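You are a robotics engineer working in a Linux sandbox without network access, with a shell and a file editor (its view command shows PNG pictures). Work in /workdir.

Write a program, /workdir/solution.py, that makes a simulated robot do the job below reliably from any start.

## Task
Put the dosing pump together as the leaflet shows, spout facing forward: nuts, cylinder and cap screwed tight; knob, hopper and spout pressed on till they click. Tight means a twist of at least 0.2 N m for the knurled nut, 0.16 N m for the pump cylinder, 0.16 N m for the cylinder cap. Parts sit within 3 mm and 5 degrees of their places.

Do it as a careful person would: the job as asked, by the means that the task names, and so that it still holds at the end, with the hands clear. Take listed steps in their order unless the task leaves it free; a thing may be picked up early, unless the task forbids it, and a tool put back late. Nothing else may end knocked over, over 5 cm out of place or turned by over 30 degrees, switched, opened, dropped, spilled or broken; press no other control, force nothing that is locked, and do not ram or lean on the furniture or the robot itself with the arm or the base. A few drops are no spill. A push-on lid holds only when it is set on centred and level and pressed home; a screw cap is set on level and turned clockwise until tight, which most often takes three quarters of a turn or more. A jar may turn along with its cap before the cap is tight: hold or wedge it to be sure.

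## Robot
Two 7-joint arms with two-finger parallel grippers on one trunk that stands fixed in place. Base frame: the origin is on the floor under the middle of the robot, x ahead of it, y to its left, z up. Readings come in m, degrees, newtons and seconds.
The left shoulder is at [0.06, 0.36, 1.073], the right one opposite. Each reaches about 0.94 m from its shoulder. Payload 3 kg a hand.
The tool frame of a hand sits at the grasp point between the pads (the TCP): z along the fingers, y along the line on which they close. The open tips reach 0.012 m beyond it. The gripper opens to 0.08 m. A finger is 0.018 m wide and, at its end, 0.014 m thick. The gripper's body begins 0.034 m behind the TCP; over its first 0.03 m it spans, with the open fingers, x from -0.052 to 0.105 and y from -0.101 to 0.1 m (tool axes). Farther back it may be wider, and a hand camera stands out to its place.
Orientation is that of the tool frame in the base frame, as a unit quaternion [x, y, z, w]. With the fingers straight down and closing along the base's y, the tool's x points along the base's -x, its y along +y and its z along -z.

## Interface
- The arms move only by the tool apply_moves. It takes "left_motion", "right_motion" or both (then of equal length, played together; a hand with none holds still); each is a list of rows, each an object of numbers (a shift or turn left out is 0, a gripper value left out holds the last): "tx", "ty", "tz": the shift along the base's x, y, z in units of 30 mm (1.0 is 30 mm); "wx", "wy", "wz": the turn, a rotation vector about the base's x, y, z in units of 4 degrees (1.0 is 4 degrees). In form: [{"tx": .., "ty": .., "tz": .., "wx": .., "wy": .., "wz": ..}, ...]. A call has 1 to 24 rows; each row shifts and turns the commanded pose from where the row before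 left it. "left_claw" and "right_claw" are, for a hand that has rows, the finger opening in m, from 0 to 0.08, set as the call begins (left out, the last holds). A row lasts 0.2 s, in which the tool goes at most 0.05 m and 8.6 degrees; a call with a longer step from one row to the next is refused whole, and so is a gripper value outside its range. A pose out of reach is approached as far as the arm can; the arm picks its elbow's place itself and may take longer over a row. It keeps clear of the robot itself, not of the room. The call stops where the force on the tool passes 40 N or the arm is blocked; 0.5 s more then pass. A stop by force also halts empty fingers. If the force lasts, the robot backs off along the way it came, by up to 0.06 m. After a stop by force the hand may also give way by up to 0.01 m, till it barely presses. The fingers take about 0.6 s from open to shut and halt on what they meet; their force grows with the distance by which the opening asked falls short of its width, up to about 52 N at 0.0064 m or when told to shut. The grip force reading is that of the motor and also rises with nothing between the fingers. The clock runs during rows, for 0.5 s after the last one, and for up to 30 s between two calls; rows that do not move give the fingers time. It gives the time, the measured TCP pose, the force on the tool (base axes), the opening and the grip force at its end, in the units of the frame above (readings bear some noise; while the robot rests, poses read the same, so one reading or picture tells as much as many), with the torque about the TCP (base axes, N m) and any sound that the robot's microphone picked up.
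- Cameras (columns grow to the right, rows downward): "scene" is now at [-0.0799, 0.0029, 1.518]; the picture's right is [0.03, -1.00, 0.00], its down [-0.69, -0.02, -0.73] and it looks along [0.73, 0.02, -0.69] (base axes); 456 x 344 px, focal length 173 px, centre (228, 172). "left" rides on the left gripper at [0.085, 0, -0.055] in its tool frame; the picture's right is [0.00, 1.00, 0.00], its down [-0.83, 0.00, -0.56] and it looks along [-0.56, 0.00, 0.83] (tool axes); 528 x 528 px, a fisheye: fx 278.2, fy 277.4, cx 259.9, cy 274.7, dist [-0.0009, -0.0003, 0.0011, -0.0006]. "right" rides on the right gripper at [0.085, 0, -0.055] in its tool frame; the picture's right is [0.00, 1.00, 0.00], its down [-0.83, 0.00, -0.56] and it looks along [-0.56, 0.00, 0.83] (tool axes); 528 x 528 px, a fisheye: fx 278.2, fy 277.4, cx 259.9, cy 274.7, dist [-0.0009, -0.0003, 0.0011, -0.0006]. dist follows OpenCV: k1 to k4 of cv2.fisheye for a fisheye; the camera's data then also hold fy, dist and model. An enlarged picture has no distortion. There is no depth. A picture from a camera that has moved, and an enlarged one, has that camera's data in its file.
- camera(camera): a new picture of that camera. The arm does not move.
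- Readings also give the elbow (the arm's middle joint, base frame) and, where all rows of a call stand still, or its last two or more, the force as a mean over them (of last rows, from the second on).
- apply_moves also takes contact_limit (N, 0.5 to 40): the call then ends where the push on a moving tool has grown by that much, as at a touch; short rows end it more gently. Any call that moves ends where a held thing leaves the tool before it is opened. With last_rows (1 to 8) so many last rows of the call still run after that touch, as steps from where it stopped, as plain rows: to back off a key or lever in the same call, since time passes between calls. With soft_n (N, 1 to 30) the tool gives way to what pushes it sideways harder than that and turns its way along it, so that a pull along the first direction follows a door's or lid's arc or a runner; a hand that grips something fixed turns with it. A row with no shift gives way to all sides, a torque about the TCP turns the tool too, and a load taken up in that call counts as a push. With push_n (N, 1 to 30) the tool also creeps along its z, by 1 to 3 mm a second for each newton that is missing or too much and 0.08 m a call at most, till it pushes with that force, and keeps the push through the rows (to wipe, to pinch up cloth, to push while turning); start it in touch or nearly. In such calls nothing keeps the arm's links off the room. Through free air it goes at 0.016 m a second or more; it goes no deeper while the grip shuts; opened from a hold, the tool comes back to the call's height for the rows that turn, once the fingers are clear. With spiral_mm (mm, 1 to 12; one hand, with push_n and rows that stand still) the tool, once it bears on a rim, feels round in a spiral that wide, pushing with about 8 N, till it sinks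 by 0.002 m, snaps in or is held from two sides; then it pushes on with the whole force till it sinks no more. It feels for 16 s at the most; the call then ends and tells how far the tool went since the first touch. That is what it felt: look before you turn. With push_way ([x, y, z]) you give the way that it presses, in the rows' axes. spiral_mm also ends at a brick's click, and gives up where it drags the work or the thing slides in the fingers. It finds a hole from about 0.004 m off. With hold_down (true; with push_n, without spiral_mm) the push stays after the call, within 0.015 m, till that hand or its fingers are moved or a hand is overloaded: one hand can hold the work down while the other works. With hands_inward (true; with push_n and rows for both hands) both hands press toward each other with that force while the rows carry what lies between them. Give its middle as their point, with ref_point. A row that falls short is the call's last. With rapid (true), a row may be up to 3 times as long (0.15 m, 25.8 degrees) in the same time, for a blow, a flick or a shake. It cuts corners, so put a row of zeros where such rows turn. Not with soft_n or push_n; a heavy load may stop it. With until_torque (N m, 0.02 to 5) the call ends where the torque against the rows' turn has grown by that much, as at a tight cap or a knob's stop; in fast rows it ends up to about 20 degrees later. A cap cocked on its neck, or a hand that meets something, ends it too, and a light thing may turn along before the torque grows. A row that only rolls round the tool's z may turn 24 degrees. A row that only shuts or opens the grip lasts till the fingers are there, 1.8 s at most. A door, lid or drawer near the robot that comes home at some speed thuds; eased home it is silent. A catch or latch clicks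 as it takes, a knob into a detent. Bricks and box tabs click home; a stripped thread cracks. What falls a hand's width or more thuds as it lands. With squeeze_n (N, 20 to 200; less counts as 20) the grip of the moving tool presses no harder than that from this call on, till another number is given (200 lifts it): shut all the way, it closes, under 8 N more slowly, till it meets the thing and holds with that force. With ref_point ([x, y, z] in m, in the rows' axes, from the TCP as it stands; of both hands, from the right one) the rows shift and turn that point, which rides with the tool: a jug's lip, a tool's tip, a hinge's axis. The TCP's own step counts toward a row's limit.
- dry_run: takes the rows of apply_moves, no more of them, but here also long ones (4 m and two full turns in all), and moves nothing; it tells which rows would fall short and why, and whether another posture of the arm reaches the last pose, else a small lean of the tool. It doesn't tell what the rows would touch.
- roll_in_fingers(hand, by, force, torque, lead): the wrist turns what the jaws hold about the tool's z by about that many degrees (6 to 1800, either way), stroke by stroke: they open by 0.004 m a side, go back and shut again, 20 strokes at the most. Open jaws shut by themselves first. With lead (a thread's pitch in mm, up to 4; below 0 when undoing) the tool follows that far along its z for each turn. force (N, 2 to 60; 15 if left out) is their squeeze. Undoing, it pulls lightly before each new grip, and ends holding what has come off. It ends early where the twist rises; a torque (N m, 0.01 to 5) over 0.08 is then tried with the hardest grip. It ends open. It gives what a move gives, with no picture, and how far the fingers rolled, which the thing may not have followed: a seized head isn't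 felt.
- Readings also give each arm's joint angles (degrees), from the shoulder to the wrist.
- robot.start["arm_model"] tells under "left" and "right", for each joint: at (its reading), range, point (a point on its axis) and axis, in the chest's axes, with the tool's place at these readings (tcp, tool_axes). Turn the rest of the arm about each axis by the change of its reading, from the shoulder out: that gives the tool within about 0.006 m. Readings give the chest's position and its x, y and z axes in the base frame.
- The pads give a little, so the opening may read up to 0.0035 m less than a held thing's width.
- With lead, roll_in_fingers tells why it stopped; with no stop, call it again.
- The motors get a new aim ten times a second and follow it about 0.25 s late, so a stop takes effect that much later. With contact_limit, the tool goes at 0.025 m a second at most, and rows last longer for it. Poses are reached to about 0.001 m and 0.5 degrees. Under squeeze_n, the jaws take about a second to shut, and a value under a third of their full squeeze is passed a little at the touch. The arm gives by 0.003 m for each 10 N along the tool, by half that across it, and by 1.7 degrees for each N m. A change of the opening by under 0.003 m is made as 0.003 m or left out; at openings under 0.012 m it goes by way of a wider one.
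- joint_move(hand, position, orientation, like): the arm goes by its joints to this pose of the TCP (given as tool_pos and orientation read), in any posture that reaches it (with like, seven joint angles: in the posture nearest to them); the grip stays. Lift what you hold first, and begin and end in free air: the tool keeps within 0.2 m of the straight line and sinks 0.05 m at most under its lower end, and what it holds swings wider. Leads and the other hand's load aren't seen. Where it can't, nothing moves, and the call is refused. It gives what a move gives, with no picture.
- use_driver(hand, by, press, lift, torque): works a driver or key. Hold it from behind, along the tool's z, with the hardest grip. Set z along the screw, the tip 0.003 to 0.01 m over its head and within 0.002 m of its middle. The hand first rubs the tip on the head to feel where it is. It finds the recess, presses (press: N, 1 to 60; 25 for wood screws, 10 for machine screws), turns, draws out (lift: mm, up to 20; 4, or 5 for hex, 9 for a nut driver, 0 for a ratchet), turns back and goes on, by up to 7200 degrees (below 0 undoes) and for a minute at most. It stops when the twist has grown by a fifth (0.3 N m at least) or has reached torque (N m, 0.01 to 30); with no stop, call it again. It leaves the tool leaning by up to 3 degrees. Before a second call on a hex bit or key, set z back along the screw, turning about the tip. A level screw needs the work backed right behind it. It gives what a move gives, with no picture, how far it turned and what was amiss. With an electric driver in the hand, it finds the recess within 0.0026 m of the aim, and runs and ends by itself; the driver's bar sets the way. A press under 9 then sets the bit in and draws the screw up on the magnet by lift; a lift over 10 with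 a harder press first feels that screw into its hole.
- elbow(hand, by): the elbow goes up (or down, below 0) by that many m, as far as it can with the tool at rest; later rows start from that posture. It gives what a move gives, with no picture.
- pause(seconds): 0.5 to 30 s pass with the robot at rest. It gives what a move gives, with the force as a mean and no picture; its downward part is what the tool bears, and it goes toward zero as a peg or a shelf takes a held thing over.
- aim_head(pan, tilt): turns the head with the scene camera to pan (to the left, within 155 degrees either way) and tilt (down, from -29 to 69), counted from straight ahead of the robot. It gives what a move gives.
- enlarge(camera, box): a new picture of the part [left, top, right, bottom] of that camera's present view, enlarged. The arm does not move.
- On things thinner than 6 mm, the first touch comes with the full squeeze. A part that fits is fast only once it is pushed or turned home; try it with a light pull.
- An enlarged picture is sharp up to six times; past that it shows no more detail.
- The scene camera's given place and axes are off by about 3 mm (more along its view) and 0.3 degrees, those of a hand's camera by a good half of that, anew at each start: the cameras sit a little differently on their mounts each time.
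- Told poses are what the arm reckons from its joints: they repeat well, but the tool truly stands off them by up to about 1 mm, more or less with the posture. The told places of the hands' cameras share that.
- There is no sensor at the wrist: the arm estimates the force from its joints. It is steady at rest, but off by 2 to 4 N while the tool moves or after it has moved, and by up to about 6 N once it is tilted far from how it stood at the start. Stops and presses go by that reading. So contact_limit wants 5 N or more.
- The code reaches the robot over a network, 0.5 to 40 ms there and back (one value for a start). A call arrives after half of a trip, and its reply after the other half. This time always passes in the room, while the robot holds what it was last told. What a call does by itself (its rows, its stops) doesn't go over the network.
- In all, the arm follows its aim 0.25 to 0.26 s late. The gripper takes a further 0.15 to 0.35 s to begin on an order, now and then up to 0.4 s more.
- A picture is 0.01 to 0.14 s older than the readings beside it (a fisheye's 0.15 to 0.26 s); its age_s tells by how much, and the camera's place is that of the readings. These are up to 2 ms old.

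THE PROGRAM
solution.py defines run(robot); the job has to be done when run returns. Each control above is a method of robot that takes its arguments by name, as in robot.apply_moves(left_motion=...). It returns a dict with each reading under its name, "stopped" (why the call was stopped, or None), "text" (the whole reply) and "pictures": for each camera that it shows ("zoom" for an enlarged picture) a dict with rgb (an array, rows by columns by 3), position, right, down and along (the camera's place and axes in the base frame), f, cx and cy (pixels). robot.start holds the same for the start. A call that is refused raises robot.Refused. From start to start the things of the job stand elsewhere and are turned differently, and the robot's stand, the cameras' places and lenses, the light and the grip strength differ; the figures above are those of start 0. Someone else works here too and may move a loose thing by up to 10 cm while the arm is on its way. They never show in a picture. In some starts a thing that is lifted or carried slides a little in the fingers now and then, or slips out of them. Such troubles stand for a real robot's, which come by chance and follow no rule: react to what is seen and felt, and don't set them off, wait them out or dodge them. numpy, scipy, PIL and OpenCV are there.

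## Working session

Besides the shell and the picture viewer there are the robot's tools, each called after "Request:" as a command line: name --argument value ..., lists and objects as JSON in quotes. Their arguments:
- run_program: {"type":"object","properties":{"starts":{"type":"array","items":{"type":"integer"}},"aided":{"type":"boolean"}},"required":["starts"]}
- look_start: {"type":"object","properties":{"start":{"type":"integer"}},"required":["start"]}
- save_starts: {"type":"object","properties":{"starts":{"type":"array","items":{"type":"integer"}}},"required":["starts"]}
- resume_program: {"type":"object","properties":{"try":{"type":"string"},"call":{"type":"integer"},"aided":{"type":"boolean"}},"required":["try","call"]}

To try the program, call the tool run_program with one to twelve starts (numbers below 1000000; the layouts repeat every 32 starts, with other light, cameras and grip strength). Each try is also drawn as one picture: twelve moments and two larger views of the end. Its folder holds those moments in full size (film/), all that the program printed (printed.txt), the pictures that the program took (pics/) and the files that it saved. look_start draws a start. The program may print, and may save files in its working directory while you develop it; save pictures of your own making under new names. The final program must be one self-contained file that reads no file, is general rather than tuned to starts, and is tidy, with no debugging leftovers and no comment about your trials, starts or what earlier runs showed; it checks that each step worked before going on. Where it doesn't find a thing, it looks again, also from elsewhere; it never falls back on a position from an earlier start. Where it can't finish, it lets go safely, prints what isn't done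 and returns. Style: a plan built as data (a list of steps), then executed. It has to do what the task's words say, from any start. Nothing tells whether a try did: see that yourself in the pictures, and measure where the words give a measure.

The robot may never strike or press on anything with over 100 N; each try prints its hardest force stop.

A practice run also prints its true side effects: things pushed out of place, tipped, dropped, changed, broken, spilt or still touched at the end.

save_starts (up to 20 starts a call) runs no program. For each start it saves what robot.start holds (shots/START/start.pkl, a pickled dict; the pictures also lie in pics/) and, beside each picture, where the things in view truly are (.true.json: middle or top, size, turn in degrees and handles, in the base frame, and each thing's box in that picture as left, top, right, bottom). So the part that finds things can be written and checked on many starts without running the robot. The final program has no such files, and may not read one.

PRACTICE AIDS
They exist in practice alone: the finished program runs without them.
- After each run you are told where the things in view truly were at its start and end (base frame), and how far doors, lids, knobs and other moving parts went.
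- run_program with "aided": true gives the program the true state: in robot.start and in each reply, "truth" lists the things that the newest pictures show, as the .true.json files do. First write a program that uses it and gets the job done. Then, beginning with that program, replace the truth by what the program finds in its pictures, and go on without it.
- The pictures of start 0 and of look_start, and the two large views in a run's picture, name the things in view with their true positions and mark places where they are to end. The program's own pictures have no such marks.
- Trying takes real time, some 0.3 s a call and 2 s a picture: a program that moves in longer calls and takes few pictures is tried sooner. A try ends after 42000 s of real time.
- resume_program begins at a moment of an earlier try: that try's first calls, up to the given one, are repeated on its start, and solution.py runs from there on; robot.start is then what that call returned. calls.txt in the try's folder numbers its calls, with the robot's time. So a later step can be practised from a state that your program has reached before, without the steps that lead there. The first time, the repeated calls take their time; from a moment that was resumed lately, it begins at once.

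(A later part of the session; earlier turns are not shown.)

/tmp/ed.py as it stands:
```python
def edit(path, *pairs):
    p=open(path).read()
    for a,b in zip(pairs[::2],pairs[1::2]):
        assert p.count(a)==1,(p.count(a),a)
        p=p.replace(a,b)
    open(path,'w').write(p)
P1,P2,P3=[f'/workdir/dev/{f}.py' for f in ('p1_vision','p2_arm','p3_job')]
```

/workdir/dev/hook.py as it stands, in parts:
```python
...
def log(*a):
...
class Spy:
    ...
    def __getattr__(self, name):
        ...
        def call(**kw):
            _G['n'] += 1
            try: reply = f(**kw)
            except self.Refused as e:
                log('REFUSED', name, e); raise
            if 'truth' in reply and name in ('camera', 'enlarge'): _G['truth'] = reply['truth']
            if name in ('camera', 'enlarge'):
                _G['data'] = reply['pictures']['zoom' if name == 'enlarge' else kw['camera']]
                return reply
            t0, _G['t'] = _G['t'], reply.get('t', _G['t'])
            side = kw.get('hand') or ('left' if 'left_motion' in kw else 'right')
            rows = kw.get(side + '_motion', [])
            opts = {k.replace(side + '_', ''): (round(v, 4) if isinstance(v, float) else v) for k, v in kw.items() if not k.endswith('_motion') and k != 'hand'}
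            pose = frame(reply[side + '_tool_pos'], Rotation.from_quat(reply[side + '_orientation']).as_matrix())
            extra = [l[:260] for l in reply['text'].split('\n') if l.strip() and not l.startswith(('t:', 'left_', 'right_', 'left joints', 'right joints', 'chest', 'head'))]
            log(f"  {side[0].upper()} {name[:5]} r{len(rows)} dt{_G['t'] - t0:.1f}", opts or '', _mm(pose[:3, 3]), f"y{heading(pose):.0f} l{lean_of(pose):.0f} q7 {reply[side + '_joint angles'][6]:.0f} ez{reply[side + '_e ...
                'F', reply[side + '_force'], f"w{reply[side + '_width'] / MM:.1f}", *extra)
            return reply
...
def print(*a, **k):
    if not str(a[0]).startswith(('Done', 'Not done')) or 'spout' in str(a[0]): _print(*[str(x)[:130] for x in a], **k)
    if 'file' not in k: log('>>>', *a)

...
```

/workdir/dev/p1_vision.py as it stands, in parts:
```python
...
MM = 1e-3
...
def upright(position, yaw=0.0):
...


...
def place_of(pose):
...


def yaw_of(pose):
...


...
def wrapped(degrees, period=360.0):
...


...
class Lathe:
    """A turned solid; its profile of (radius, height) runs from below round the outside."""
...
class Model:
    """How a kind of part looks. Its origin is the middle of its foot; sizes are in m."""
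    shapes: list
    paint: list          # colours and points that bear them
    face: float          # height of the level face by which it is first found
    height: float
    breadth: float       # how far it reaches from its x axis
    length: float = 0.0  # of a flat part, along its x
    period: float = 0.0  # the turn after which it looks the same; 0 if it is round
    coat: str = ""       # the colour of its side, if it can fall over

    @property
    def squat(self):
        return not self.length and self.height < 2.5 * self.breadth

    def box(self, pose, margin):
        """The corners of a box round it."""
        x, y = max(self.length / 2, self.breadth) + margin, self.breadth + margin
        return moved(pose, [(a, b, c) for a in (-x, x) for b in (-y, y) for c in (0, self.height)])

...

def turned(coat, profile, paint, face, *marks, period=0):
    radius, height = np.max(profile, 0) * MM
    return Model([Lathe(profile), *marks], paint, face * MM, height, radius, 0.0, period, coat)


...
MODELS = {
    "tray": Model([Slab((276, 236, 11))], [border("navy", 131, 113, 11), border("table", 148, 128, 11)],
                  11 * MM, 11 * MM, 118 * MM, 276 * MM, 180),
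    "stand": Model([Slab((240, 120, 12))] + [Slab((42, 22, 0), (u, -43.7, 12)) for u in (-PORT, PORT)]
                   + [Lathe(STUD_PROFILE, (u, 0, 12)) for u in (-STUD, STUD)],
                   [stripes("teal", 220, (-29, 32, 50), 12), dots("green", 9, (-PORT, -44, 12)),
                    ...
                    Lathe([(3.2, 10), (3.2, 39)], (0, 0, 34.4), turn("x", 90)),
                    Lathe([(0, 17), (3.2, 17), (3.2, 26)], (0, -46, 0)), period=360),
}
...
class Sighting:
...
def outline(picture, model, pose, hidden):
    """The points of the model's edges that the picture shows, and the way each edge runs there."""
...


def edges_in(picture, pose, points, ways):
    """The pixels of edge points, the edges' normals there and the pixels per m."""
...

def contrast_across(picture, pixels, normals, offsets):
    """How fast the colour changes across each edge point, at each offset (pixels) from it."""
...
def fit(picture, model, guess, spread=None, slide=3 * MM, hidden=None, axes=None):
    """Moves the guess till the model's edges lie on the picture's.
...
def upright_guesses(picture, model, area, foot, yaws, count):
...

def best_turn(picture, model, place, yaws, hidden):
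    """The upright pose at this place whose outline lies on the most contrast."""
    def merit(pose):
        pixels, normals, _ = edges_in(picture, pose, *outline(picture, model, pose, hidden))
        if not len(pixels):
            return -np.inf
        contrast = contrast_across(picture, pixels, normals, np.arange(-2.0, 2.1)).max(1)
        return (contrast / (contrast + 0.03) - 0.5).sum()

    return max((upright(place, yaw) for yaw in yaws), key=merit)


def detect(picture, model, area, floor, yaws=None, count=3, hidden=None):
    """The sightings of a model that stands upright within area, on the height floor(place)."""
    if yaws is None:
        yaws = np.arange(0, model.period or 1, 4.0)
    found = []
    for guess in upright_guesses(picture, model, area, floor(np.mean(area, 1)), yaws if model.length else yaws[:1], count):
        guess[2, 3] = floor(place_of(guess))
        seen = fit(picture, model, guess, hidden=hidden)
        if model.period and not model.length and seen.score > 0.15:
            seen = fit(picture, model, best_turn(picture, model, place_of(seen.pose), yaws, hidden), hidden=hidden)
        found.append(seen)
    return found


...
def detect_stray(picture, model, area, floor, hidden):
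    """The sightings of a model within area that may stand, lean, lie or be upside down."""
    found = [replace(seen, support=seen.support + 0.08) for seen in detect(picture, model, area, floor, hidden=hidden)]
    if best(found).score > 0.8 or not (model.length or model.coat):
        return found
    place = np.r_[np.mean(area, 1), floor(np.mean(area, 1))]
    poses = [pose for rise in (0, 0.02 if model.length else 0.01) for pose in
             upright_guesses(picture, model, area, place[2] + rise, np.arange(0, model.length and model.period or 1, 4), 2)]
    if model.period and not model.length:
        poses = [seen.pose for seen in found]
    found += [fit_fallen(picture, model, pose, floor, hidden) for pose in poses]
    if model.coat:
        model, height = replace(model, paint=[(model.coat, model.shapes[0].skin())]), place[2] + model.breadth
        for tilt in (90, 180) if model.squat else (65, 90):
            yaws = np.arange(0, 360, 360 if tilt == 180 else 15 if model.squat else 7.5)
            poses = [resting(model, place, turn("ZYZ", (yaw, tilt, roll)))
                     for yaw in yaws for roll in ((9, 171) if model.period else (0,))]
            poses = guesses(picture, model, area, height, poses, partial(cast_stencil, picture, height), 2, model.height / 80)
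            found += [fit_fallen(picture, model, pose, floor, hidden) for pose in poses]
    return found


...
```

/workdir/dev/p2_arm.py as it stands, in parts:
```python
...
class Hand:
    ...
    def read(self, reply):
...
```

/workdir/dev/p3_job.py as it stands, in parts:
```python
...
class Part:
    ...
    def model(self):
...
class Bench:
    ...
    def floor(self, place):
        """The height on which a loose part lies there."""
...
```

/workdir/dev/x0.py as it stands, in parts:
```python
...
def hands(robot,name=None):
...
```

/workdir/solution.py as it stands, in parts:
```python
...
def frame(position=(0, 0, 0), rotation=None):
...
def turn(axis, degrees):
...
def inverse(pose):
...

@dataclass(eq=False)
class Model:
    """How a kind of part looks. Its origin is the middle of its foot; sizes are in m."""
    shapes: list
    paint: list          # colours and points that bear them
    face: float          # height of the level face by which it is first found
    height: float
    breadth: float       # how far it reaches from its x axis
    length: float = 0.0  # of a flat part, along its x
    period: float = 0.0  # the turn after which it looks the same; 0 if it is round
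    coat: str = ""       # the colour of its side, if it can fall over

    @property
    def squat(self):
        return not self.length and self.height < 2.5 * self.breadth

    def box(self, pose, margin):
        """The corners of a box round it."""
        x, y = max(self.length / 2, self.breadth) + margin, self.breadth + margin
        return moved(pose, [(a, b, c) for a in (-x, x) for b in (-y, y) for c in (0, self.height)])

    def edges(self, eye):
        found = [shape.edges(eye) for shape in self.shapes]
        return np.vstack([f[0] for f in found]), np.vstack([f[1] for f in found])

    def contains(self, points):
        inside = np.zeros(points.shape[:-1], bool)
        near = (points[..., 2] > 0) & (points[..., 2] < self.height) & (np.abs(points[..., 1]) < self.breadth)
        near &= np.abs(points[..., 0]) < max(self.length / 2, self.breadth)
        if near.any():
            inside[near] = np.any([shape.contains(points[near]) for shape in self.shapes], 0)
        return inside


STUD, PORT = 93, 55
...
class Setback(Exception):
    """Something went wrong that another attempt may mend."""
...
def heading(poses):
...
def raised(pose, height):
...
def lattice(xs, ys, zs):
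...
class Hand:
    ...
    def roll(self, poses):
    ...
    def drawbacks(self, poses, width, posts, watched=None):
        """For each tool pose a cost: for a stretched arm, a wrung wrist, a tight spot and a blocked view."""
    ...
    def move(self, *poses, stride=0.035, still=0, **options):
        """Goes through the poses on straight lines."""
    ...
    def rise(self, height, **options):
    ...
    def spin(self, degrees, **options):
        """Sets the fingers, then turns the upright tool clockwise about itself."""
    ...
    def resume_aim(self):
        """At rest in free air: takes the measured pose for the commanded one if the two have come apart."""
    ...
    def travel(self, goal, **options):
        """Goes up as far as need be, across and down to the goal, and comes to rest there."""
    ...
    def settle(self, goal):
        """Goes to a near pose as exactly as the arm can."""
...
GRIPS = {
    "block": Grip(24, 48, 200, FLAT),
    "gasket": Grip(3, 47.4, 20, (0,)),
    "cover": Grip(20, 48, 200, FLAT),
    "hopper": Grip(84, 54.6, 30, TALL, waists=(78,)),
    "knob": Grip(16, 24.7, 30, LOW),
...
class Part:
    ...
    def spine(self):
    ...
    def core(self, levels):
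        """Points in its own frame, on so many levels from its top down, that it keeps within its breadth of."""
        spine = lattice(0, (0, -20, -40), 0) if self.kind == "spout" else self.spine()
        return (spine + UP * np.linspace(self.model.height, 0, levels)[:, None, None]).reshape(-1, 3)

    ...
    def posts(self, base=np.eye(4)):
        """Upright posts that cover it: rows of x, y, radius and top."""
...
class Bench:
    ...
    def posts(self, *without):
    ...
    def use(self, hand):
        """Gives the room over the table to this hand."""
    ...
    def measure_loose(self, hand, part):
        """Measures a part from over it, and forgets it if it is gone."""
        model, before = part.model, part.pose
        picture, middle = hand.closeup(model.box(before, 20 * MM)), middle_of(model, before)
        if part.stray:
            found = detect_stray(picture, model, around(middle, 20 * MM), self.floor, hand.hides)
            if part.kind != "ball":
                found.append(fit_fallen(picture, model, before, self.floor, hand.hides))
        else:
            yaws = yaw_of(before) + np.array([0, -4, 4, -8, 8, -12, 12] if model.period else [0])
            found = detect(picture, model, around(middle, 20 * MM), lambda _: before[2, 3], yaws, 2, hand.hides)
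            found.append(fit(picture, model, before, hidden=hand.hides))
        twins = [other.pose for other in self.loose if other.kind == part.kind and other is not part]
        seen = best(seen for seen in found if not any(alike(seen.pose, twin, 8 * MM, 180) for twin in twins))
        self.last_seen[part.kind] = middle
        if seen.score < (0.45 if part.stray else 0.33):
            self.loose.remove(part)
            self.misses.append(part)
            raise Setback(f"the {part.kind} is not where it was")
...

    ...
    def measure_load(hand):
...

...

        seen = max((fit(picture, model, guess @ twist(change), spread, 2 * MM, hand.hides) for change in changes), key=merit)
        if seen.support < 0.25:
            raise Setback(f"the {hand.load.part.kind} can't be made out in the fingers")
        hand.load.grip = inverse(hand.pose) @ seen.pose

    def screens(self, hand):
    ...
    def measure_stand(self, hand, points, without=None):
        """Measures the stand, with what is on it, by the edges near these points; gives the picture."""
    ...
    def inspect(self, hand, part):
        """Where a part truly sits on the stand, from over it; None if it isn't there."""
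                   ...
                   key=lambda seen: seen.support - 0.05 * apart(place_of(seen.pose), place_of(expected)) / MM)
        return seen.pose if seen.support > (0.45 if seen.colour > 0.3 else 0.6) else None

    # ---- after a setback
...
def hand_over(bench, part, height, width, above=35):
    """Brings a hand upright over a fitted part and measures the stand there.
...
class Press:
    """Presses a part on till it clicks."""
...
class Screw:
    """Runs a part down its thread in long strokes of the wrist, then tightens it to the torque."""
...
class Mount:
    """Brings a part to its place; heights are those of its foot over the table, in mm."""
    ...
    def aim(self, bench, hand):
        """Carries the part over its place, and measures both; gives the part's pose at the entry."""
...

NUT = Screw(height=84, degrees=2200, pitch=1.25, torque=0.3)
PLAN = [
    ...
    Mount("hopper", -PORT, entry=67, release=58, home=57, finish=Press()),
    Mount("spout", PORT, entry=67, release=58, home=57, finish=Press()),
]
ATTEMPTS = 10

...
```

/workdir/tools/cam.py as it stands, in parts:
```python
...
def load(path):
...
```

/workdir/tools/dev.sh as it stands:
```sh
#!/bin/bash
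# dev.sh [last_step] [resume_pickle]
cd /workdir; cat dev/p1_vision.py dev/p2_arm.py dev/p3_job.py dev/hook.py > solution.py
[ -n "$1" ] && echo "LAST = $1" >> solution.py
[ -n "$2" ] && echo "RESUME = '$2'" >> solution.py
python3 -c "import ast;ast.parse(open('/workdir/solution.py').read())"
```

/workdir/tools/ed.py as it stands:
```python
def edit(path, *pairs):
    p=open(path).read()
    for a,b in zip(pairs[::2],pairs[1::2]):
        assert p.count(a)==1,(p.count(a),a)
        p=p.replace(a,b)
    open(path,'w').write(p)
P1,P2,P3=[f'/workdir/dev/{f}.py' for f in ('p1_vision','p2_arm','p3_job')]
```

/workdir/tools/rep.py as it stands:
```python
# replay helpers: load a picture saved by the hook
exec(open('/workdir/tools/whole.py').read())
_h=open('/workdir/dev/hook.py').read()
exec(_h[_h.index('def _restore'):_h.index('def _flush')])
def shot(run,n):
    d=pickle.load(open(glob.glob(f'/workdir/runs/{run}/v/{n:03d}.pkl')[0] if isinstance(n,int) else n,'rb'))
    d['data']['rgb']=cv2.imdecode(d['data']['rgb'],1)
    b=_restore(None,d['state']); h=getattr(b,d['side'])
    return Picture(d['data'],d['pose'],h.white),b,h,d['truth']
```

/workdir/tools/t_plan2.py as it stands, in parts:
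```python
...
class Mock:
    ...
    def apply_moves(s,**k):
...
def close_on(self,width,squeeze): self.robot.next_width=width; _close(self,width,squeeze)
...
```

```bash
cd /workdir; python3 - <<'E'
exec(open('/workdir/tools/ed.py').read())
edit(P1,
'''    coat: str = ""       # the colour of its side, if it can fall over
''','''    coat: str = ""       # the colour of its side, if it can fall over
    nozzle: float = 0.0  # how far that stands out along its -y
''',
'''for b in (-y, y) for c in (0, self.height)])''','''for b in (-max(y, self.nozzle + margin / 2), y) for c in (0, self.height)])''',
'''def turned(coat, profile, paint, face, *marks, period=0):
    radius, height = np.max(profile, 0) * MM
    return Model([Lathe(profile), *marks], paint, face * MM, height, radius, 0.0, period, coat)''',
'''def turned(coat, profile, paint, face, *marks, nozzle=0):
    radius, height = np.max(profile, 0) * MM
    return Model([Lathe(profile), *marks], paint, face * MM, height, radius, 0.0, 360 if nozzle else 0, coat, nozzle * MM)''',
'''(0, -46, 0)), period=360),''','''(0, -46, 0)), nozzle=50),''',
'''def best_turn(picture, model, place, yaws, hidden):
    """The upright pose at this place whose outline lies on the most contrast."""
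    def merit(pose):
        pixels, normals, _ = edges_in(picture, pose, *outline(picture, model, pose, hidden))
        if not len(pixels):
            return -np.inf
        contrast = contrast_across(picture, pixels, normals, np.arange(-2.0, 2.1)).max(1)
        return (contrast / (contrast + 0.03) - 0.5).sum()

    return max((upright(place, yaw) for yaw in yaws), key=merit)
''','''def aim_nozzle(picture, model, seen, hidden, within=180):
    """The sighting, turned about its axis by so many degrees at most till its nozzle lies on the most contrast."""
    def merit(pose):
        points, ways = outline(picture, model, pose, hidden)
        nozzle = points[:, 1] < -model.breadth - 2 * MM
        if not nozzle.any():
            return 0.0
        pixels, normals, scale = edges_in(picture, pose, points[nozzle], ways[nozzle])
        contrast = contrast_across(picture, pixels, normals, np.arange(-1.0, 1.1) * max(1.5, 0.4 * MM * scale.mean())).max(1)
        return (contrast / (contrast + 0.02) - 0.4).sum()

    if not model.nozzle or seen.support < 0.15:
        return seen
    pose = max((seen.pose @ upright((0, 0, 0), yaw) for yaw in np.arange(-within, within, 1.5 + within / 120)), key=merit)
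    return fit(picture, model, pose, (MM, MM, 0.03 * MM, 0.02, 0.02, 1), 0, hidden)
''',
'''def detect(picture, model, area, floor, yaws=None, count=3, hidden=None):
    """The sightings of a model that stands upright within area, on the height floor(place)."""
    if yaws is None:
        yaws = np.arange(0, model.period or 1, 4.0)
    found = []
    for guess in upright_guesses(picture, model, area, floor(np.mean(area, 1)), yaws if model.length else yaws[:1], count):
        guess[2, 3] = floor(place_of(guess))
        seen = fit(picture, model, guess, hidden=hidden)
        if model.period and not model.length and seen.score > 0.15:
            seen = fit(picture, model, best_turn(picture, model, place_of(seen.pose), yaws, hidden), hidden=hidden)
        found.append(seen)
    return found
''','''def detect(picture, model, area, floor, yaws=None, count=3, hidden=None):
    """The sightings of a model that stands upright within area, on the height floor(place)."""
    if yaws is None or not model.length:
        yaws = np.arange(0, model.period if model.length else 1, 4.0)
    found = []
    for guess in upright_guesses(picture, model, area, floor(np.mean(area, 1)), yaws, count):
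        guess[2, 3] = floor(place_of(guess))
        found.append(aim_nozzle(picture, model, fit(picture, model, guess, hidden=hidden), hidden))
    return found
''',
'''    if model.period and not model.length:
        poses = [seen.pose for seen in found]''','''    if model.nozzle:
        poses = [seen.pose for seen in found]''',
'''((9, 171) if model.period else (0,))''','''((9, 171) if model.nozzle else (0,))''')
E
cat > tools/t_nozzle.py <<'E'
exec(open('/workdir/tools/rep.py').read())
import re
M=MODELS['spout']; errs=[]
for run in sorted(os.listdir('/workdir/runs')):
    if not run.startswith(tuple(sys.argv[1:])): continue
    out=run; pic=None; seen_pics={}
    for l in open(f'/workdir/runs/{run}/log.txt'):
        m=re.search(r'picture (\d+)',l)
        if m: pic=int(m[1])
        m=re.search(r'fit spout sup ([\d.]+).* at \[(.*?)\] yaw ([-\d.]+) tilt ([\d.]+)',l)
        if m and float(m[1])>max(.45,seen_pics.get(pic,(0,))[0]) and float(m[4])<5: seen_pics[pic]=(float(m[1]),np.array(eval(m[2]))*MM,float(m[3]))
    for n,(s,pos,yaw) in seen_pics.items():
        p,b,h,T=shot(run,n); t=[t for t in T if 'spout' in t['name']]
        if not t: continue
        s0=fit(p,M,upright(pos,yaw),(MM,MM,.05*MM,1,1,1),MM,h.hides)
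        es=[wrapped(yaw_of(aim_nozzle(p,M,Sighting(s0.pose@upright((0,0,0),d),.5,1),h.hides,w).pose)-t[0]['yaw']) for d,w in ((7,30),(-9.3,30),(50,180))]
        out+=f' | {n}: '+' '.join(f'{e:.0f}' for e in es)
    print(out)
E
time python3 tools/t_nozzle.py 036 033_start25
```

```text
033_start25 | 7: -24 -40 166 | 110: -1 -1 -1 | 111: -1 -1 -1 | 115: -1 -1 -1
036_start1 | 7: -23 -39 102 | 108: -0 -0 -0 | 109: 0 -0 0 | 113: -0 -0 -0
036_start12 | 7: -24 -41 177 | 102: -1 -1 -1 | 103: -2 -2 -2 | 107: -1 -1 118
036_start13 | 7: -24 -40 -97 | 118: 1 1 1 | 119: 1 1 -109 | 123: 1 1 1
036_start23 | 7: -25 -41 165 | 105: 1 1 1 | 106: 1 1 1 | 110: -1 -1 98
036_start28 | 7: -24 -40 166 | 117: 0 0 -0 | 118: -2 -2 -107 | 122: -1 -1 95
036_start3 | 7: -24 -40 -131 | 106: 1 1 1 | 107: -2 -1 -74 | 111: -1 -1 -1
036_start30 | 7: -25 -41 -174 | 109: 1 1 1 | 110: -3 -3 -3 | 114: 1 1 1
036_start8 | 7: -25 -41 -178 | 112: -1 -1 -1 | 113: -2 -2 -2 | 117: -1 -1 -1
real	0m18.598s
user	0m18.547s
sys	0m0.126s
```

```bash
cd /workdir; python3 - <<'E'
exec(open('/workdir/tools/ed.py').read())
edit(P3,
'''        spine = lattice(0, (0, -20, -40), 0) if self.kind == "spout" else self.spine()
''','''        spine = lattice(0, (0, -20, -40), 0) if self.model.nozzle else self.spine()
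''',
'''            yaws = yaw_of(before) + np.array([0, -4, 4, -8, 8, -12, 12] if model.period else [0])
''','''            yaws = yaw_of(before) + np.arange(-12, 13, 4)
''',
'''        if seen.support < 0.25:
            raise Setback(f"the {hand.load.part.kind} can't be made out in the fingers")
        hand.load.grip = inverse(hand.pose) @ seen.pose
''','''        if seen.support < 0.25:
            raise Setback(f"the {hand.load.part.kind} can't be made out in the fingers")
        hand.load.grip = inverse(hand.pose) @ aim_nozzle(picture, model, seen, hand.hides, 25).pose
''',
'''        return seen.pose if seen.support > (0.45 if seen.colour > 0.3 else 0.6) else None
''','''        seen = aim_nozzle(picture, model, seen, hidden, 35)
        return seen.pose if seen.support > (0.45 if seen.colour > 0.3 else 0.6) else None
''',
'''NUT = Screw(''','''@dataclass
class Align:
    """Turns a fitted part about its axis till it faces the stand's front."""
    kind: str

    def __str__(self):
        return f"turning the {self.kind} to face forward"

    def do(self, bench):
        part, grip = next(part for part in bench.fitted if part.kind == self.kind), GRIPS[self.kind]
        holds = np.vstack(part.holds())
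        for _ in range(4):
            poses = bench.stand @ part.pose @ holds
            costs = np.array([hand.drawbacks(poses, part.opening, bench.posts(part)) + 5 * (hand is not bench.busy)
                              + np.abs(hand.roll(poses) - hand.wrist) / 100 for hand in bench.hands])
            which, index = np.unravel_index(np.argmin(costs), costs.shape)
            hand = bench.use(bench.hands[which])
            hand.travel(raised(poses[index], 40 * MM), claw=part.opening)
            bench.measure_stand(hand, part.model.box(bench.stand @ part.pose, 30 * MM), without=part)
            seen, wanted = bench.inspect(hand, part), bench.stand @ part.pose
            if seen is None:
                raise Setback(f"the {self.kind} can't be made out")
            error = wrapped(yaw_of(seen) - yaw_of(wanted))
            if abs(error) < 2:
                return
            hand.move(wanted @ upright((0, 0, MM), error) @ holds[index], contact_limit=8)
            hand.close_on(grip.width * MM, grip.squeeze)
            hand.move(wanted @ upright((0, 0, MM)) @ holds[index], still=1)
            hand.move(claw=hand.width + 10 * MM, still=1)
        raise Setback(f"the {self.kind} doesn't face forward")


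NUT = Screw(''',
'''    Mount("spout", PORT, entry=67, release=58, home=57, finish=Press()),
''','''    Mount("spout", PORT, entry=67, release=58, home=57, finish=Press()),
    Align("spout"),
''')
edit('/workdir/dev/hook.py',"or 'spout' in str(a[0])","or 'forward' in str(a[0])","'F', reply[side + '_force'], f\"w","'F', reply[side + '_force'], f\"T{reply[side + '_wrist_torque'][2]:.2f}\", f\"w")
E
python3 tools/t_scan.py | grep -o "spou [0-9]*/[-0-9]*" | tr '\n' ' '
cat > dev/x18.py <<'E'
# practice experiment: the twist curve of the threads, and turning the spout after its click
def _tz(hand):
    r = hand.read(hand.robot.apply_moves(**{f"{hand.side}_motion": [{}] * 2}))
    return r[f"{hand.side}_wrist_torque"][2]
def _step(hand, degrees, count=1, **options):
    hand.aim = frame(place_of(hand.aim), turn("z", -degrees) @ hand.aim[:3, :3])
    r = hand.read(hand.robot.apply_moves(**{f"{hand.side}_motion": [{"wz": -degrees / count / 4}] * count}, **options))
    if r['stopped']: hand.aim = hand.pose.copy()
    return r
def _screw(self, bench, part):
    limit = 1.3 if bench.trays['left'][1, 3] > 0.42 else 0.7
    opening = (GRIPS[part.kind].width + 10) * MM
    hand, pose = hand_over(bench, part, self.height, opening)
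    hand.move(raised(pose, 25 * MM)); hand.settle(pose)
    back, left = hand.wrist - self.STROKE / 2, (2160 if part.kind == 'nut' else 720) - 90
    while left > 0:
        hand.spin(back, claw=opening); d = min(left, self.STROKE); back = -d; left -= d
        hand.spin(d, claw=0, squeeze_n=22, until_torque=0.45)
    hand.spin(hand.wrist - 90, claw=opening); out = [f'back {_tz(hand):.2f}']
    _step(hand, 6, 2); out.append(f'fwd {_tz(hand):.2f}')
    hand.move(claw=0, still=2, squeeze_n=200); out.append(f'shut {_tz(hand):.2f} w{hand.width / MM:.1f}')
    h0, base = heading(hand.pose), None
    r = _step(hand, 48, 24, until_torque=0.3); out.append(f'run {wrapped(h0 - heading(hand.pose)):.0f} {bool(r["stopped"])}')
    for k in range(45):
        r = _step(hand, 3); t = r[f"{hand.side}_wrist_torque"][2]; base = t if base is None else base
        out.append(f'{(h0 - heading(hand.pose)) % 360:.0f}:{t:.2f}' + (str(r.get('heard')) if r.get('heard') else ''))
        if abs(t) > limit or 'crack' in str(r.get('heard')): break
    hand.move(claw=opening, still=2); out.append(f'open {_tz(hand):.2f}')
    log('CURVE', part.kind, hand.side, *out)
    hand.rise(40 * MM, claw=opening, still=2); hand.resume_aim()
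Screw.do = _screw
_take = Mount.take
def _take_turned(self, bench):
    hand = _take(self, bench)
    if self.kind == 'spout': hand.load.goal = hand.load.goal @ upright((0, 0, 0), 8 if bench.stand[0, 0] > 0 else -8)
    return hand
Mount.take = _take_turned
_align = Align.do
def _align_true(self, bench):
    bench.fitted[-1].pose = frame(place_of(bench.fitted[-1].pose)); _align(self, bench)
Align.do = _align_true
E
tools/dev.sh; cat dev/x18.py >> solution.py; python3 tools/t_plan2.py 3 30 | cut -c1-200
```

```text
spou 4/-0 spou 4/0 spou 1/1 spou 2/-1 spou 3/-2 spou 3/0 spou 2/-1 spou 1/0 spou 3/1 spou 3/1 spou 4/2 3 t647 cpu9 n2 (0.656, 0.037, -24) reach20(pist) roll32(nut) ground37(gask) gap0(spou)
30 t697 cpu10 n4 (0.637, 0.075, -89) reach11(hopp) roll24(bloc) ground31(cyli) gap0(spou) bloc:l-10=10 spou:r10=12
```

Request:
run_program --starts '[16,17,21,26]' --aided true

```text
start 16: the program ran to its end; ended at 1274 s after 853 calls; force stops 0; side effects: none; picture: runs/037_start16/film.png
truly, at the start (base frame, m): pump stand middle [0.795, 0.03, 0.78], turned 24.0 degrees; valve block middle [0.784, 0.427, 0.76], turned 4.0 degrees; pump gasket middle [0.79, 0.347, 0.758], turned 4.0 degrees; valve cover middle [0.796, 0.266, 0.755], turned 4.0 degrees; valve seat middle [0.737, -0.185, 0.757], turned -76.0 degrees; valve ball middle [0.673, -0.201, 0.753], turned -76.0 degrees; valve seat middle [0.756, -0.259, 0.757], turned -76.0 degrees; valve ball middle [0.692, -0.275, 0.753], turned -76.0 degrees; pump piston middle [0.884, -0.227, 0.795], turned -76.0 degrees; knurled nut middle [0.71, -0.349, 0.754], turned -76.0 degrees; knurled nut middle [0.774, -0.333, 0.754], turned -76.0 degrees; pump cylinder middle [0.866, -0.154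, 0.783], turned -76.0 degrees; cylinder cap middle [0.801, -0.17, 0.753], turned -76.0 degrees; piston knob middle [0.82, -0.243, 0.756], turned -76.0 degrees; pump hopper middle [0.902, -0.301, 0.791], turned -76.0 degrees; pump spout middle [0.837, -0.333, 0.767], turned 14.0 degrees
truly, at the end (base frame, m): pump stand middle [0.691, 0.063, 0.78], turned -50.0 degrees; valve block middle [0.691, 0.064, 0.769], turned -50.0 degrees; pump gasket middle [0.691, 0.063, 0.785], turned -50.0 degrees; valve cover middle [0.691, 0.063, 0.797], turned -50.0 degrees; valve seat middle [0.726, 0.021, 0.778], turned -69.0 degrees; valve ball middle [0.656, 0.105, 0.78], turned -52.0 degrees; valve seat middle [0.656, 0.105, 0.778], turned -51.0 degrees; valve ball middle [0.726, 0.021, 0.78], turned -54.0 degrees; pump piston middle [0.691, 0.063, 0.862], turned -52.0 degrees; knurled nut middle [0.631, 0.134, 0.816], turned -57.0 degrees; knurled nut middle [0.751, -0.009, 0.816], turned -74.0 degrees; pump cylinder middle [0.691, 0.063, 0.835], turned -51.0 degrees; cylinder cap middle [0.691, 0.063, 0.872], turned -51.0 degrees; piston knob middle [0.691, 0.063, 0.915], turned -51.0 degrees; pump hopper middle [0.656, 0.105, 0.843], turned -66.0 degrees; pump spout middle [0.713, 0.005, 0.819], turned -41.0 degrees
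Setback in turning the spout to face forward: the spout doesn't face forward
Setback in turning the spout to face forward: the spout doesn't face forward
Setback in turning the spout to face forward: the spout doesn't face forward
Setback in turning the spout to face forward: the spout doesn't face forward
Setback in turning the spout to face forward: the spout doesn't face forward
Setback in turning the spout to face forward: the spout doesn't face forward
Setback in turning the spout to face forward: the spout doesn't face forward
Setback in turning the spout to face forward: the spout doesn't face forward
Setback in turning the spout to face forward: the spout doesn't face forward
Setback in turning the spout to face forward: the spout doesn't face forward
Not done: turning the spout to face forward

start 17: the program ran to its end; ended at 1179 s after 776 calls; force stops 0; side effects: none; picture: runs/037_start17/film.png
truly, at the start (base frame, m): pump stand middle [0.681, 0.011, 0.78], turned -27.0 degrees; valve block middle [0.753, 0.433, 0.76], turned -21.0 degrees; pump gasket middle [0.725, 0.357, 0.758], turned -21.0 degrees; valve cover middle [0.696, 0.281, 0.755], turned -21.0 degrees; valve seat middle [0.677, -0.203, 0.757], turned -91.0 degrees; valve ball middle [0.611, -0.202, 0.753], turned -91.0 degrees; valve seat middle [0.675, -0.279, 0.757], turned -91.0 degrees; valve ball middle [0.609, -0.278, 0.753], turned -91.0 degrees; pump piston middle [0.807, -0.282, 0.795], turned -91.0 degrees; knurled nut middle [0.608, -0.354, 0.754], turned -91.0 degrees; knurled nut middle [0.674, -0.355, 0.754], turned -91.0 degrees; pump cylinder middle [0.809, -0.206, 0.783], turned -91.0 degrees; cylinder cap middle [0.743, -0.205, 0.753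], turned -91.0 degrees; piston knob middle [0.741, -0.281, 0.756], turned -91.0 degrees; pump hopper middle [0.806, -0.358, 0.791], turned -91.0 degrees; pump spout middle [0.735, -0.371, 0.767], turned -1.0 degrees
truly, at the end (base frame, m): pump stand middle [0.681, 0.011, 0.78], turned -28.0 degrees; valve block middle [0.681, 0.012, 0.769], turned -28.0 degrees; pump gasket middle [0.682, 0.011, 0.785], turned -28.0 degrees; valve cover middle [0.682, 0.011, 0.797], turned -28.0 degrees; valve seat middle [0.73, -0.014, 0.778], turned -74.0 degrees; valve ball middle [0.632, 0.036, 0.78], turned -73.0 degrees; valve seat middle [0.633, 0.037, 0.778], turned -60.0 degrees; valve ball middle [0.73, -0.014, 0.78], turned -76.0 degrees; pump piston middle [0.682, 0.011, 0.862], turned -75.0 degrees; knurled nut middle [0.599, 0.054, 0.816], turned -79.0 degrees; knurled nut middle [0.763, -0.032, 0.816], turned -99.0 degrees; pump cylinder middle [0.682, 0.011, 0.835], turned -74.0 degrees; cylinder cap middle [0.682, 0.011, 0.872], turned -71.0 degrees; piston knob middle [0.682, 0.011, 0.915], turned -74.0 degrees; pump hopper middle [0.633, 0.037, 0.843], turned -59.0 degrees; pump spout middle [0.724, -0.033, 0.819], turned -21.0 degrees
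Setback in turning the spout to face forward: the jaws shut to 0 mm instead of 18 mm
Setback in turning the spout to face forward: the jaws shut to 0 mm instead of 18 mm
Setback in turning the spout to face forward: the spout doesn't face forward
Setback in turning the spout to face forward: the spout doesn't face forward
Setback in turning the spout to face forward: the spout doesn't face forward
Setback in turning the spout to face forward: the spout doesn't face forward
Setback in turning the spout to face forward: the spout doesn't face forward
Setback in turning the spout to face forward: the spout doesn't face forward
Setback in turning the spout to face forward: the spout doesn't face forward
Setback in turning the spout to face forward: the spout doesn't face forward
Not done: turning the spout to face forward

start 21: the program ran to its end; ended at 1967 s after 745 calls; force stops 0; side effects: none; picture: runs/037_start21/film.png
truly, at the start (base frame, m): pump stand middle [0.736, 0.161, 0.78], turned 142.0 degrees; valve block middle [0.735, 0.554, 0.76], turned 10.0 degrees; pump gasket middle [0.749, 0.474, 0.758], turned 10.0 degrees; valve cover middle [0.763, 0.394, 0.755], turned 10.0 degrees; valve seat middle [0.739, -0.082, 0.757], turned -109.0 degrees; valve ball middle [0.676, -0.061, 0.753], turned -109.0 degrees; valve seat middle [0.715, -0.154, 0.757], turned -109.0 degrees; valve ball middle [0.652, -0.133, 0.753], turned -109.0 degrees; pump piston middle [0.84, -0.196, 0.795], turned -109.0 degrees; knurled nut middle [0.628, -0.205, 0.754], turned -109.0 degrees; knurled nut middle [0.69, -0.226, 0.754], turned -109.0 degrees; pump cylinder middle [0.864, -0.124, 0.783], turned -109.0 degrees; cylinder cap middle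 [0.801, -0.103, 0.753], turned -109.0 degrees; piston knob middle [0.777, -0.175, 0.756], turned -109.0 degrees; pump hopper middle [0.815, -0.268, 0.791], turned -109.0 degrees; pump spout middle [0.743, -0.259, 0.767], turned -19.0 degrees
truly, at the end (base frame, m): pump stand middle [0.648, 0.135, 0.78], turned 133.0 degrees; valve block middle [0.649, 0.134, 0.769], turned -47.0 degrees; pump gasket middle [0.648, 0.135, 0.785], turned -47.0 degrees; valve cover middle [0.649, 0.134, 0.797], turned 133.0 degrees; valve seat middle [0.611, 0.174, 0.778], turned -94.0 degrees; valve ball middle [0.686, 0.095, 0.78], turned -95.0 degrees; valve seat middle [0.687, 0.095, 0.778], turned -95.0 degrees; valve ball middle [0.611, 0.175, 0.78], turned -80.0 degrees; pump piston middle [0.84, -0.197, 0.795], turned -108.0 degrees; knurled nut middle [0.712, 0.067, 0.816], turned -118.0 degrees; knurled nut middle [0.585, 0.203, 0.816], turned -105.0 degrees; pump cylinder middle [0.615, 0.003, 0.757], turned 93.0 degrees; cylinder cap middle [0.801, -0.104, 0.753], turned -109.0 degrees; piston knob middle [0.777, -0.176, 0.756], turned -108.0 degrees; pump hopper middle [0.816, -0.269, 0.791], turned -108.0 degrees; pump spout middle [0.744, -0.26, 0.767], turned -18.0 degrees
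Setback in setting the cylinder in and screwing it tight: stopped in row 14 (right hand): the held thing left the tool; the comman
Setback in setting the cylinder in and screwing it tight: no hand gets at the cylinder
Setback in setting the cylinder in and screwing it tight: no hand gets at the cylinder
Setback in setting the cylinder in and screwing it tight: the cylinder is nowhere to be seen
Setback in setting the cylinder in and screwing it tight: no hand gets at the cylinder
Setback in setting the cylinder in and screwing it tight: the cylinder is nowhere to be seen
Setback in setting the cylinder in and screwing it tight: no hand gets at the cylinder
Setback in setting the cylinder in and screwing it tight: the cylinder is nowhere to be seen
Setback in setting the cylinder in and screwing it tight: no hand gets at the cylinder
Setback in setting the cylinder in and screwing it tight: the cylinder is nowhere to be seen
Not done: turning the spout to face forward

start 26: the program ran to its end; ended at 1238 s after 853 calls; force stops 0; side effects: none; picture: runs/037_start26/film.png
truly, at the start (base frame, m): pump stand middle [0.764, 0.063, 0.78], turned 119.0 degrees; valve block middle [0.754, 0.454, 0.76], turned 2.0 degrees; pump gasket middle [0.757, 0.373, 0.758], turned 2.0 degrees; valve cover middle [0.76, 0.292, 0.755], turned 2.0 degrees; valve seat middle [0.782, -0.166, 0.757], turned -102.0 degrees; valve ball middle [0.717, -0.153, 0.753], turned -102.0 degrees; valve seat middle [0.766, -0.24, 0.757], turned -102.0 degrees; valve ball middle [0.701, -0.227, 0.753], turned -102.0 degrees; pump piston middle [0.895, -0.267, 0.795], turned -102.0 degrees; knurled nut middle [0.686, -0.301, 0.754], turned -102.0 degrees; knurled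 nut middle [0.75, -0.315, 0.754], turned -102.0 degrees; pump cylinder middle [0.911, -0.193, 0.783], turned -102.0 degrees; cylinder cap middle [0.846, -0.18, 0.753], turned -102.0 degrees; piston knob middle [0.831, -0.254, 0.756], turned -102.0 degrees; pump hopper middle [0.88, -0.342, 0.791], turned -102.0 degrees; pump spout middle [0.807, -0.342, 0.767], turned -12.0 degrees
truly, at the end (base frame, m): pump stand middle [0.685, 0.056, 0.78], turned 122.0 degrees; valve block middle [0.685, 0.057, 0.769], turned -58.0 degrees; pump gasket middle [0.685, 0.057, 0.785], turned -58.0 degrees; valve cover middle [0.685, 0.057, 0.797], turned 122.0 degrees; valve seat middle [0.714, 0.01, 0.778], turned -86.0 degrees; valve ball middle [0.656, 0.104, 0.78], turned -84.0 degrees; valve seat middle [0.656, 0.104, 0.778], turned -67.0 degrees; valve ball middle [0.715, 0.01, 0.78], turned -88.0 degrees; pump piston middle [0.685, 0.057, 0.862], turned -69.0 degrees; knurled nut middle [0.734, -0.022, 0.816], turned -107.0 degrees; knurled nut middle [0.636, 0.135, 0.816], turned -79.0 degrees; pump cylinder middle [0.685, 0.057, 0.835], turned -70.0 degrees; cylinder cap middle [0.685, 0.057, 0.872], turned -82.0 degrees; piston knob middle [0.685, 0.057, 0.915], turned -69.0 degrees; pump hopper middle [0.714, 0.01, 0.843], turned -40.0 degrees; pump spout middle [0.675, 0.112, 0.819], turned 115.0 degrees
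Setback in turning the spout to face forward: the spout doesn't face forward
Setback in turning the spout to face forward: the spout doesn't face forward
Setback in turning the spout to face forward: the spout doesn't face forward
Setback in turning the spout to face forward: the spout doesn't face forward
Setback in turning the spout to face forward: the spout doesn't face forward
Setback in turning the spout to face forward: the spout doesn't face forward
Setback in turning the spout to face forward: the spout doesn't face forward
Setback in turning the spout to face forward: the spout doesn't face forward
Setback in turning the spout to face forward: the spout doesn't face forward
Setback in turning the spout to face forward: the spout doesn't face forward
Not done: turning the spout to face forward
```

```bash
cd /workdir; grep -h CURVE runs/037_start{16,17}/log.txt runs/037_start21/log.txt | cut -c15-520; W=170 tools/lg.sh 037_start16 17 17 16
```

```text
CURVE nut right back 0.06 fwd 0.10 shut 0.10 w26.6 run 48 False 51:-0.06 54:-0.07 57:-0.06 60:-0.01 63:-0.07 66:-0.05 69:-0.02 72:0.00 75:0.00 78:0.05 81:0.06 84:0.02 87:0.11 90:0.12 93:0.17 96:0.10 99:0.20 102:0.12 105:0.19 108:0.08 111:0.07 114:0.03 117:0.33 120:0.30 123:0.40 126:0.45 129:0.20 132:0.16 135:0.13 138:0.17 141:0.13 144:0.10 147:0.00 150:0.29 153:0.46 155:0.39 158:0.50 161:0.49 165:0.42 168:0.37 171:0.37 174:0.36 177:0.10 180:0.06 183:-0.10 open -0.09
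CURVE nut right back 0.04 fwd 0.00 shut 0.00 w26.4 run 48 False 51:0.04 54:-0.03 57:0.10 60:0.02 63:0.03 66:0.03 69:-0.01 72:0.07 75:0.02 78:0.08 81:0.07 84:0.03 87:0.05 90:0.00 93:0.06 96:0.07 99:0.09 102:0.14 105:0.10 107:0.24 110:0.26 113:0.27 116:0.42 119:0.40 122:0.62 125:0.50 128:0.64 131:0.40 134:0.37 138:0.19 140:0.23 144:0.16 147:0.16 150:0.09 153:0.01 156:0.09 158:0.55 161:0.55 164:0.54 167:0.44 170:0.33 173:0.30 177:0.19 180:0.15 183:-0.05 open 0.00
CURVE cylinder right back 0.13 fwd 0.22 shut 0.23 w33.6 run 48 False 51:0.11 54:0.03 57:-0.01 60:0.02 63:0.05 66:0.18 69:0.31 72:0.21 75:0.27 78:0.32 81:0.33 83:0.36 87:0.42 89:1.00 open 0.15
CURVE cap right back -0.04 fwd -0.02 shut 0.02 w41.2 run 48 False 51:0.09 54:0.19 57:0.10 60:0.03 63:0.08 66:0.05 69:0.07 72:0.06 75:0.21 78:0.16 81:0.22 84:0.29 87:0.33 89:0.34 93:0.38 95:0.59 98:0.34 101:0.38 105:0.26 108:0.15 111:0.22 113:0.76 open 0.10
CURVE nut right back 0.04 fwd -0.09 shut -0.02 w26.2 run 48 False 51:0.13 54:0.01 57:0.09 60:0.05 63:0.01 66:0.00 69:0.07 72:0.08 75:0.00 78:-0.02 81:-0.13 84:-0.06 87:0.00 90:0.15 93:0.03 96:0.03 99:0.06 102:0.06 105:0.11 108:-0.05 111:-0.01 114:0.13 117:0.21 120:0.14 123:0.20 126:0.18 129:0.06 131:0.38 134:0.53 137:0.33 140:0.77 open 0.16
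CURVE nut right back -0.01 fwd -0.12 shut 0.00 w26.2 run 48 False 51:0.00 54:0.01 57:-0.10 60:-0.08 63:-0.07 66:0.06 69:0.00 72:-0.05 75:-0.04 78:-0.01 81:0.01 84:-0.01 87:0.05 90:0.05 93:-0.12 96:0.09 99:0.00 102:-0.05 105:-0.03 108:0.01 111:0.02 114:0.06 117:0.03 120:0.06 123:0.09 126:-0.03 128:0.21 132:0.20 134:0.26 137:0.55 140:0.53 143:0.65 146:0.56 149:0.49 152:0.61 155:0.39 159:0.26 162:0.18 165:-0.05 168:-0.16 171:-0.11 174:-0.10 177:0.15 179:0.58 182:0.72 open 0.00
CURVE cylinder right back -0.16 fwd 0.08 shut 0.09 w32.7 run 48 False 51:0.05 54:0.09 57:-0.09 60:0.03 63:0.00 66:0.12 69:-0.03 72:0.08 75:0.04 78:0.16 80:0.25 83:0.18 87:0.33 89:0.20 92:0.18 96:0.24 99:0.02 100:0.94 open -0.11
CURVE cap right back 0.00 fwd 0.04 shut 0.06 w40.2 run 48 False 51:0.10 54:-0.11 57:-0.07 60:0.05 63:-0.04 66:0.09 69:-0.08 72:0.11 75:0.11 78:0.20 81:0.42 83:0.22 87:0.32 89:0.17 92:0.26 95:0.24 97:0.73 open 0.01
CURVE nut right back -0.07 fwd -0.09 shut -0.08 w26.7 run 48 False 51:-0.07 54:-0.03 57:-0.06 60:-0.14 63:-0.09 66:-0.05 69:-0.10 72:-0.02 75:-0.08 78:-0.07 81:-0.13 84:-0.11 87:-0.06 90:-0.05 93:-0.04 96:-0.02 99:0.01 102:-0.08 105:-0.06 108:-0.14 111:-0.08 114:-0.10 117:-0.01 120:0.02 123:0.06 126:0.09 129:0.17 132:0.18 134:0.29 137:0.31 141:0.26 144:0.21 147:-0.06 150:0.15 153:-0.05 156:-0.09 159:0.06 162:0.01 165:0.02 167:0.32 171:0.37 173:0.51 176:0.48 180:0.36 183:0.36 open -0.05
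CURVE nut right back -0.10 fwd -0.12 shut -0.08 w27.0 run 48 False 51:-0.09 54:-0.17 57:-0.18 60:-0.13 63:-0.16 66:-0.07 69:-0.03 72:-0.07 75:-0.06 78:-0.06 81:-0.07 84:-0.18 87:-0.09 90:-0.07 93:0.01 96:-0.16 99:0.03 102:0.12 105:0.05 107:0.07 111:0.22 113:-0.03 117:-0.01 120:-0.03 123:-0.03 126:0.11 129:0.11 131:0.37 134:0.47 137:0.52 140:0.42 143:0.41 146:0.42 149:0.31 153:0.18 156:0.02 159:0.15 162:0.06 165:0.13 168:0.06 171:0.05 173:0.17 176:0.47 179:0.34 182:0.42 open 0.02
552 === step 17: turning the spout to face forward   cpu 78 wall 1399
553 R r18 dt6.2 claw: 0.0395 [728.3,27.0,884.5] y86 l20 q7 -61 F [-0.8,-0.1,-0.3] T0.06 w39.3
p111 554 fit stand sup 0.62 col 0.77 at [692.5,64.6,740.0] yaw -49.4 tilt 0.0 shift [-0.2,0.9,-0.0] | err [0.4,1.6] z -0.0 yaw -0.4
p112 556 fit spout sup 0.74 col 0.88 at [728.1,23.3,796.1] yaw -39.8 tilt 0.2 shift [-0.0,-0.0,-0.0] | err [1.0,1.5] z -0.9 yaw 0.2
556 R r2 dt4.8 cl: 8 [727.4,28.2,846.0] y95 l20 q7 -70 F [-2.1,0.4,0.2] T-0.09 w39.3
557 R r2 dt1.5 sq: 40,claw: 0.0 [727.7,28.0,845.8] y95 l20 q7 -70 F [-1.6,0.8,0.7] T-0.12 w18.6
558 R r3 dt1.2  [728.4,29.3,846.1] y86 l20 q7 -62 F [1.3,3.5,-0.8] T0.11 w18.6
559 R r1 dt1.5 claw: 0.0286 [728.4,29.4,846.0] y86 l20 q7 -62 F [-1.9,0.1,-0.8] T-0.12 w28.7
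560 R r10 dt2.6 claw: 0.0395 [728.1,27.9,885.1] y86 l20 q7 -61 F [-1.4,0.3,1.3] T0.05 w39.7
p113 561 fit stand sup 0.64 col 0.77 at [692.4,64.5,739.7] yaw -49.4 tilt 0.0 shift [-0.0,-0.1,-0.3] | err [0.4,1.5] z -0.3 yaw -0.4
p114 563 fit spout sup 0.74 col 0.88 at [728.1,22.9,796.5] yaw -39.8 tilt 0.2 shift [-0.0,-0.0,-0.0] | err [1.1,1.1] z -0.5 yaw 0.2
563 R r2 dt4.8 cl: 8 [727.1,27.6,846.0] y96 l20 q7 -71 F [-1.0,0.2,1.0] T-0.13 w39.7
564 R r2 dt1.3 sq: 40,claw: 0.0 [727.2,27.6,846.0] y95 l20 q7 -70 F [-0.4,0.4,0.6] T-0.09 w18.6
565 R r3 dt1.2  [728.4,28.7,846.2] y86 l20 q7 -62 F [0.2,1.7,0.0] T0.24 w18.6
566 R r1 dt0.9 claw: 0.0286 [728.5,27.4,845.9] y86 l20 q7 -61 F [-0.6,-0.7,0.3] T0.09 w28.7
567 R r10 dt2.6 claw: 0.0395 [727.7,27.5,884.9] y86 l20 q7 -61 F [-1.6,-0.5,-0.9] T0.02 w39.7
```

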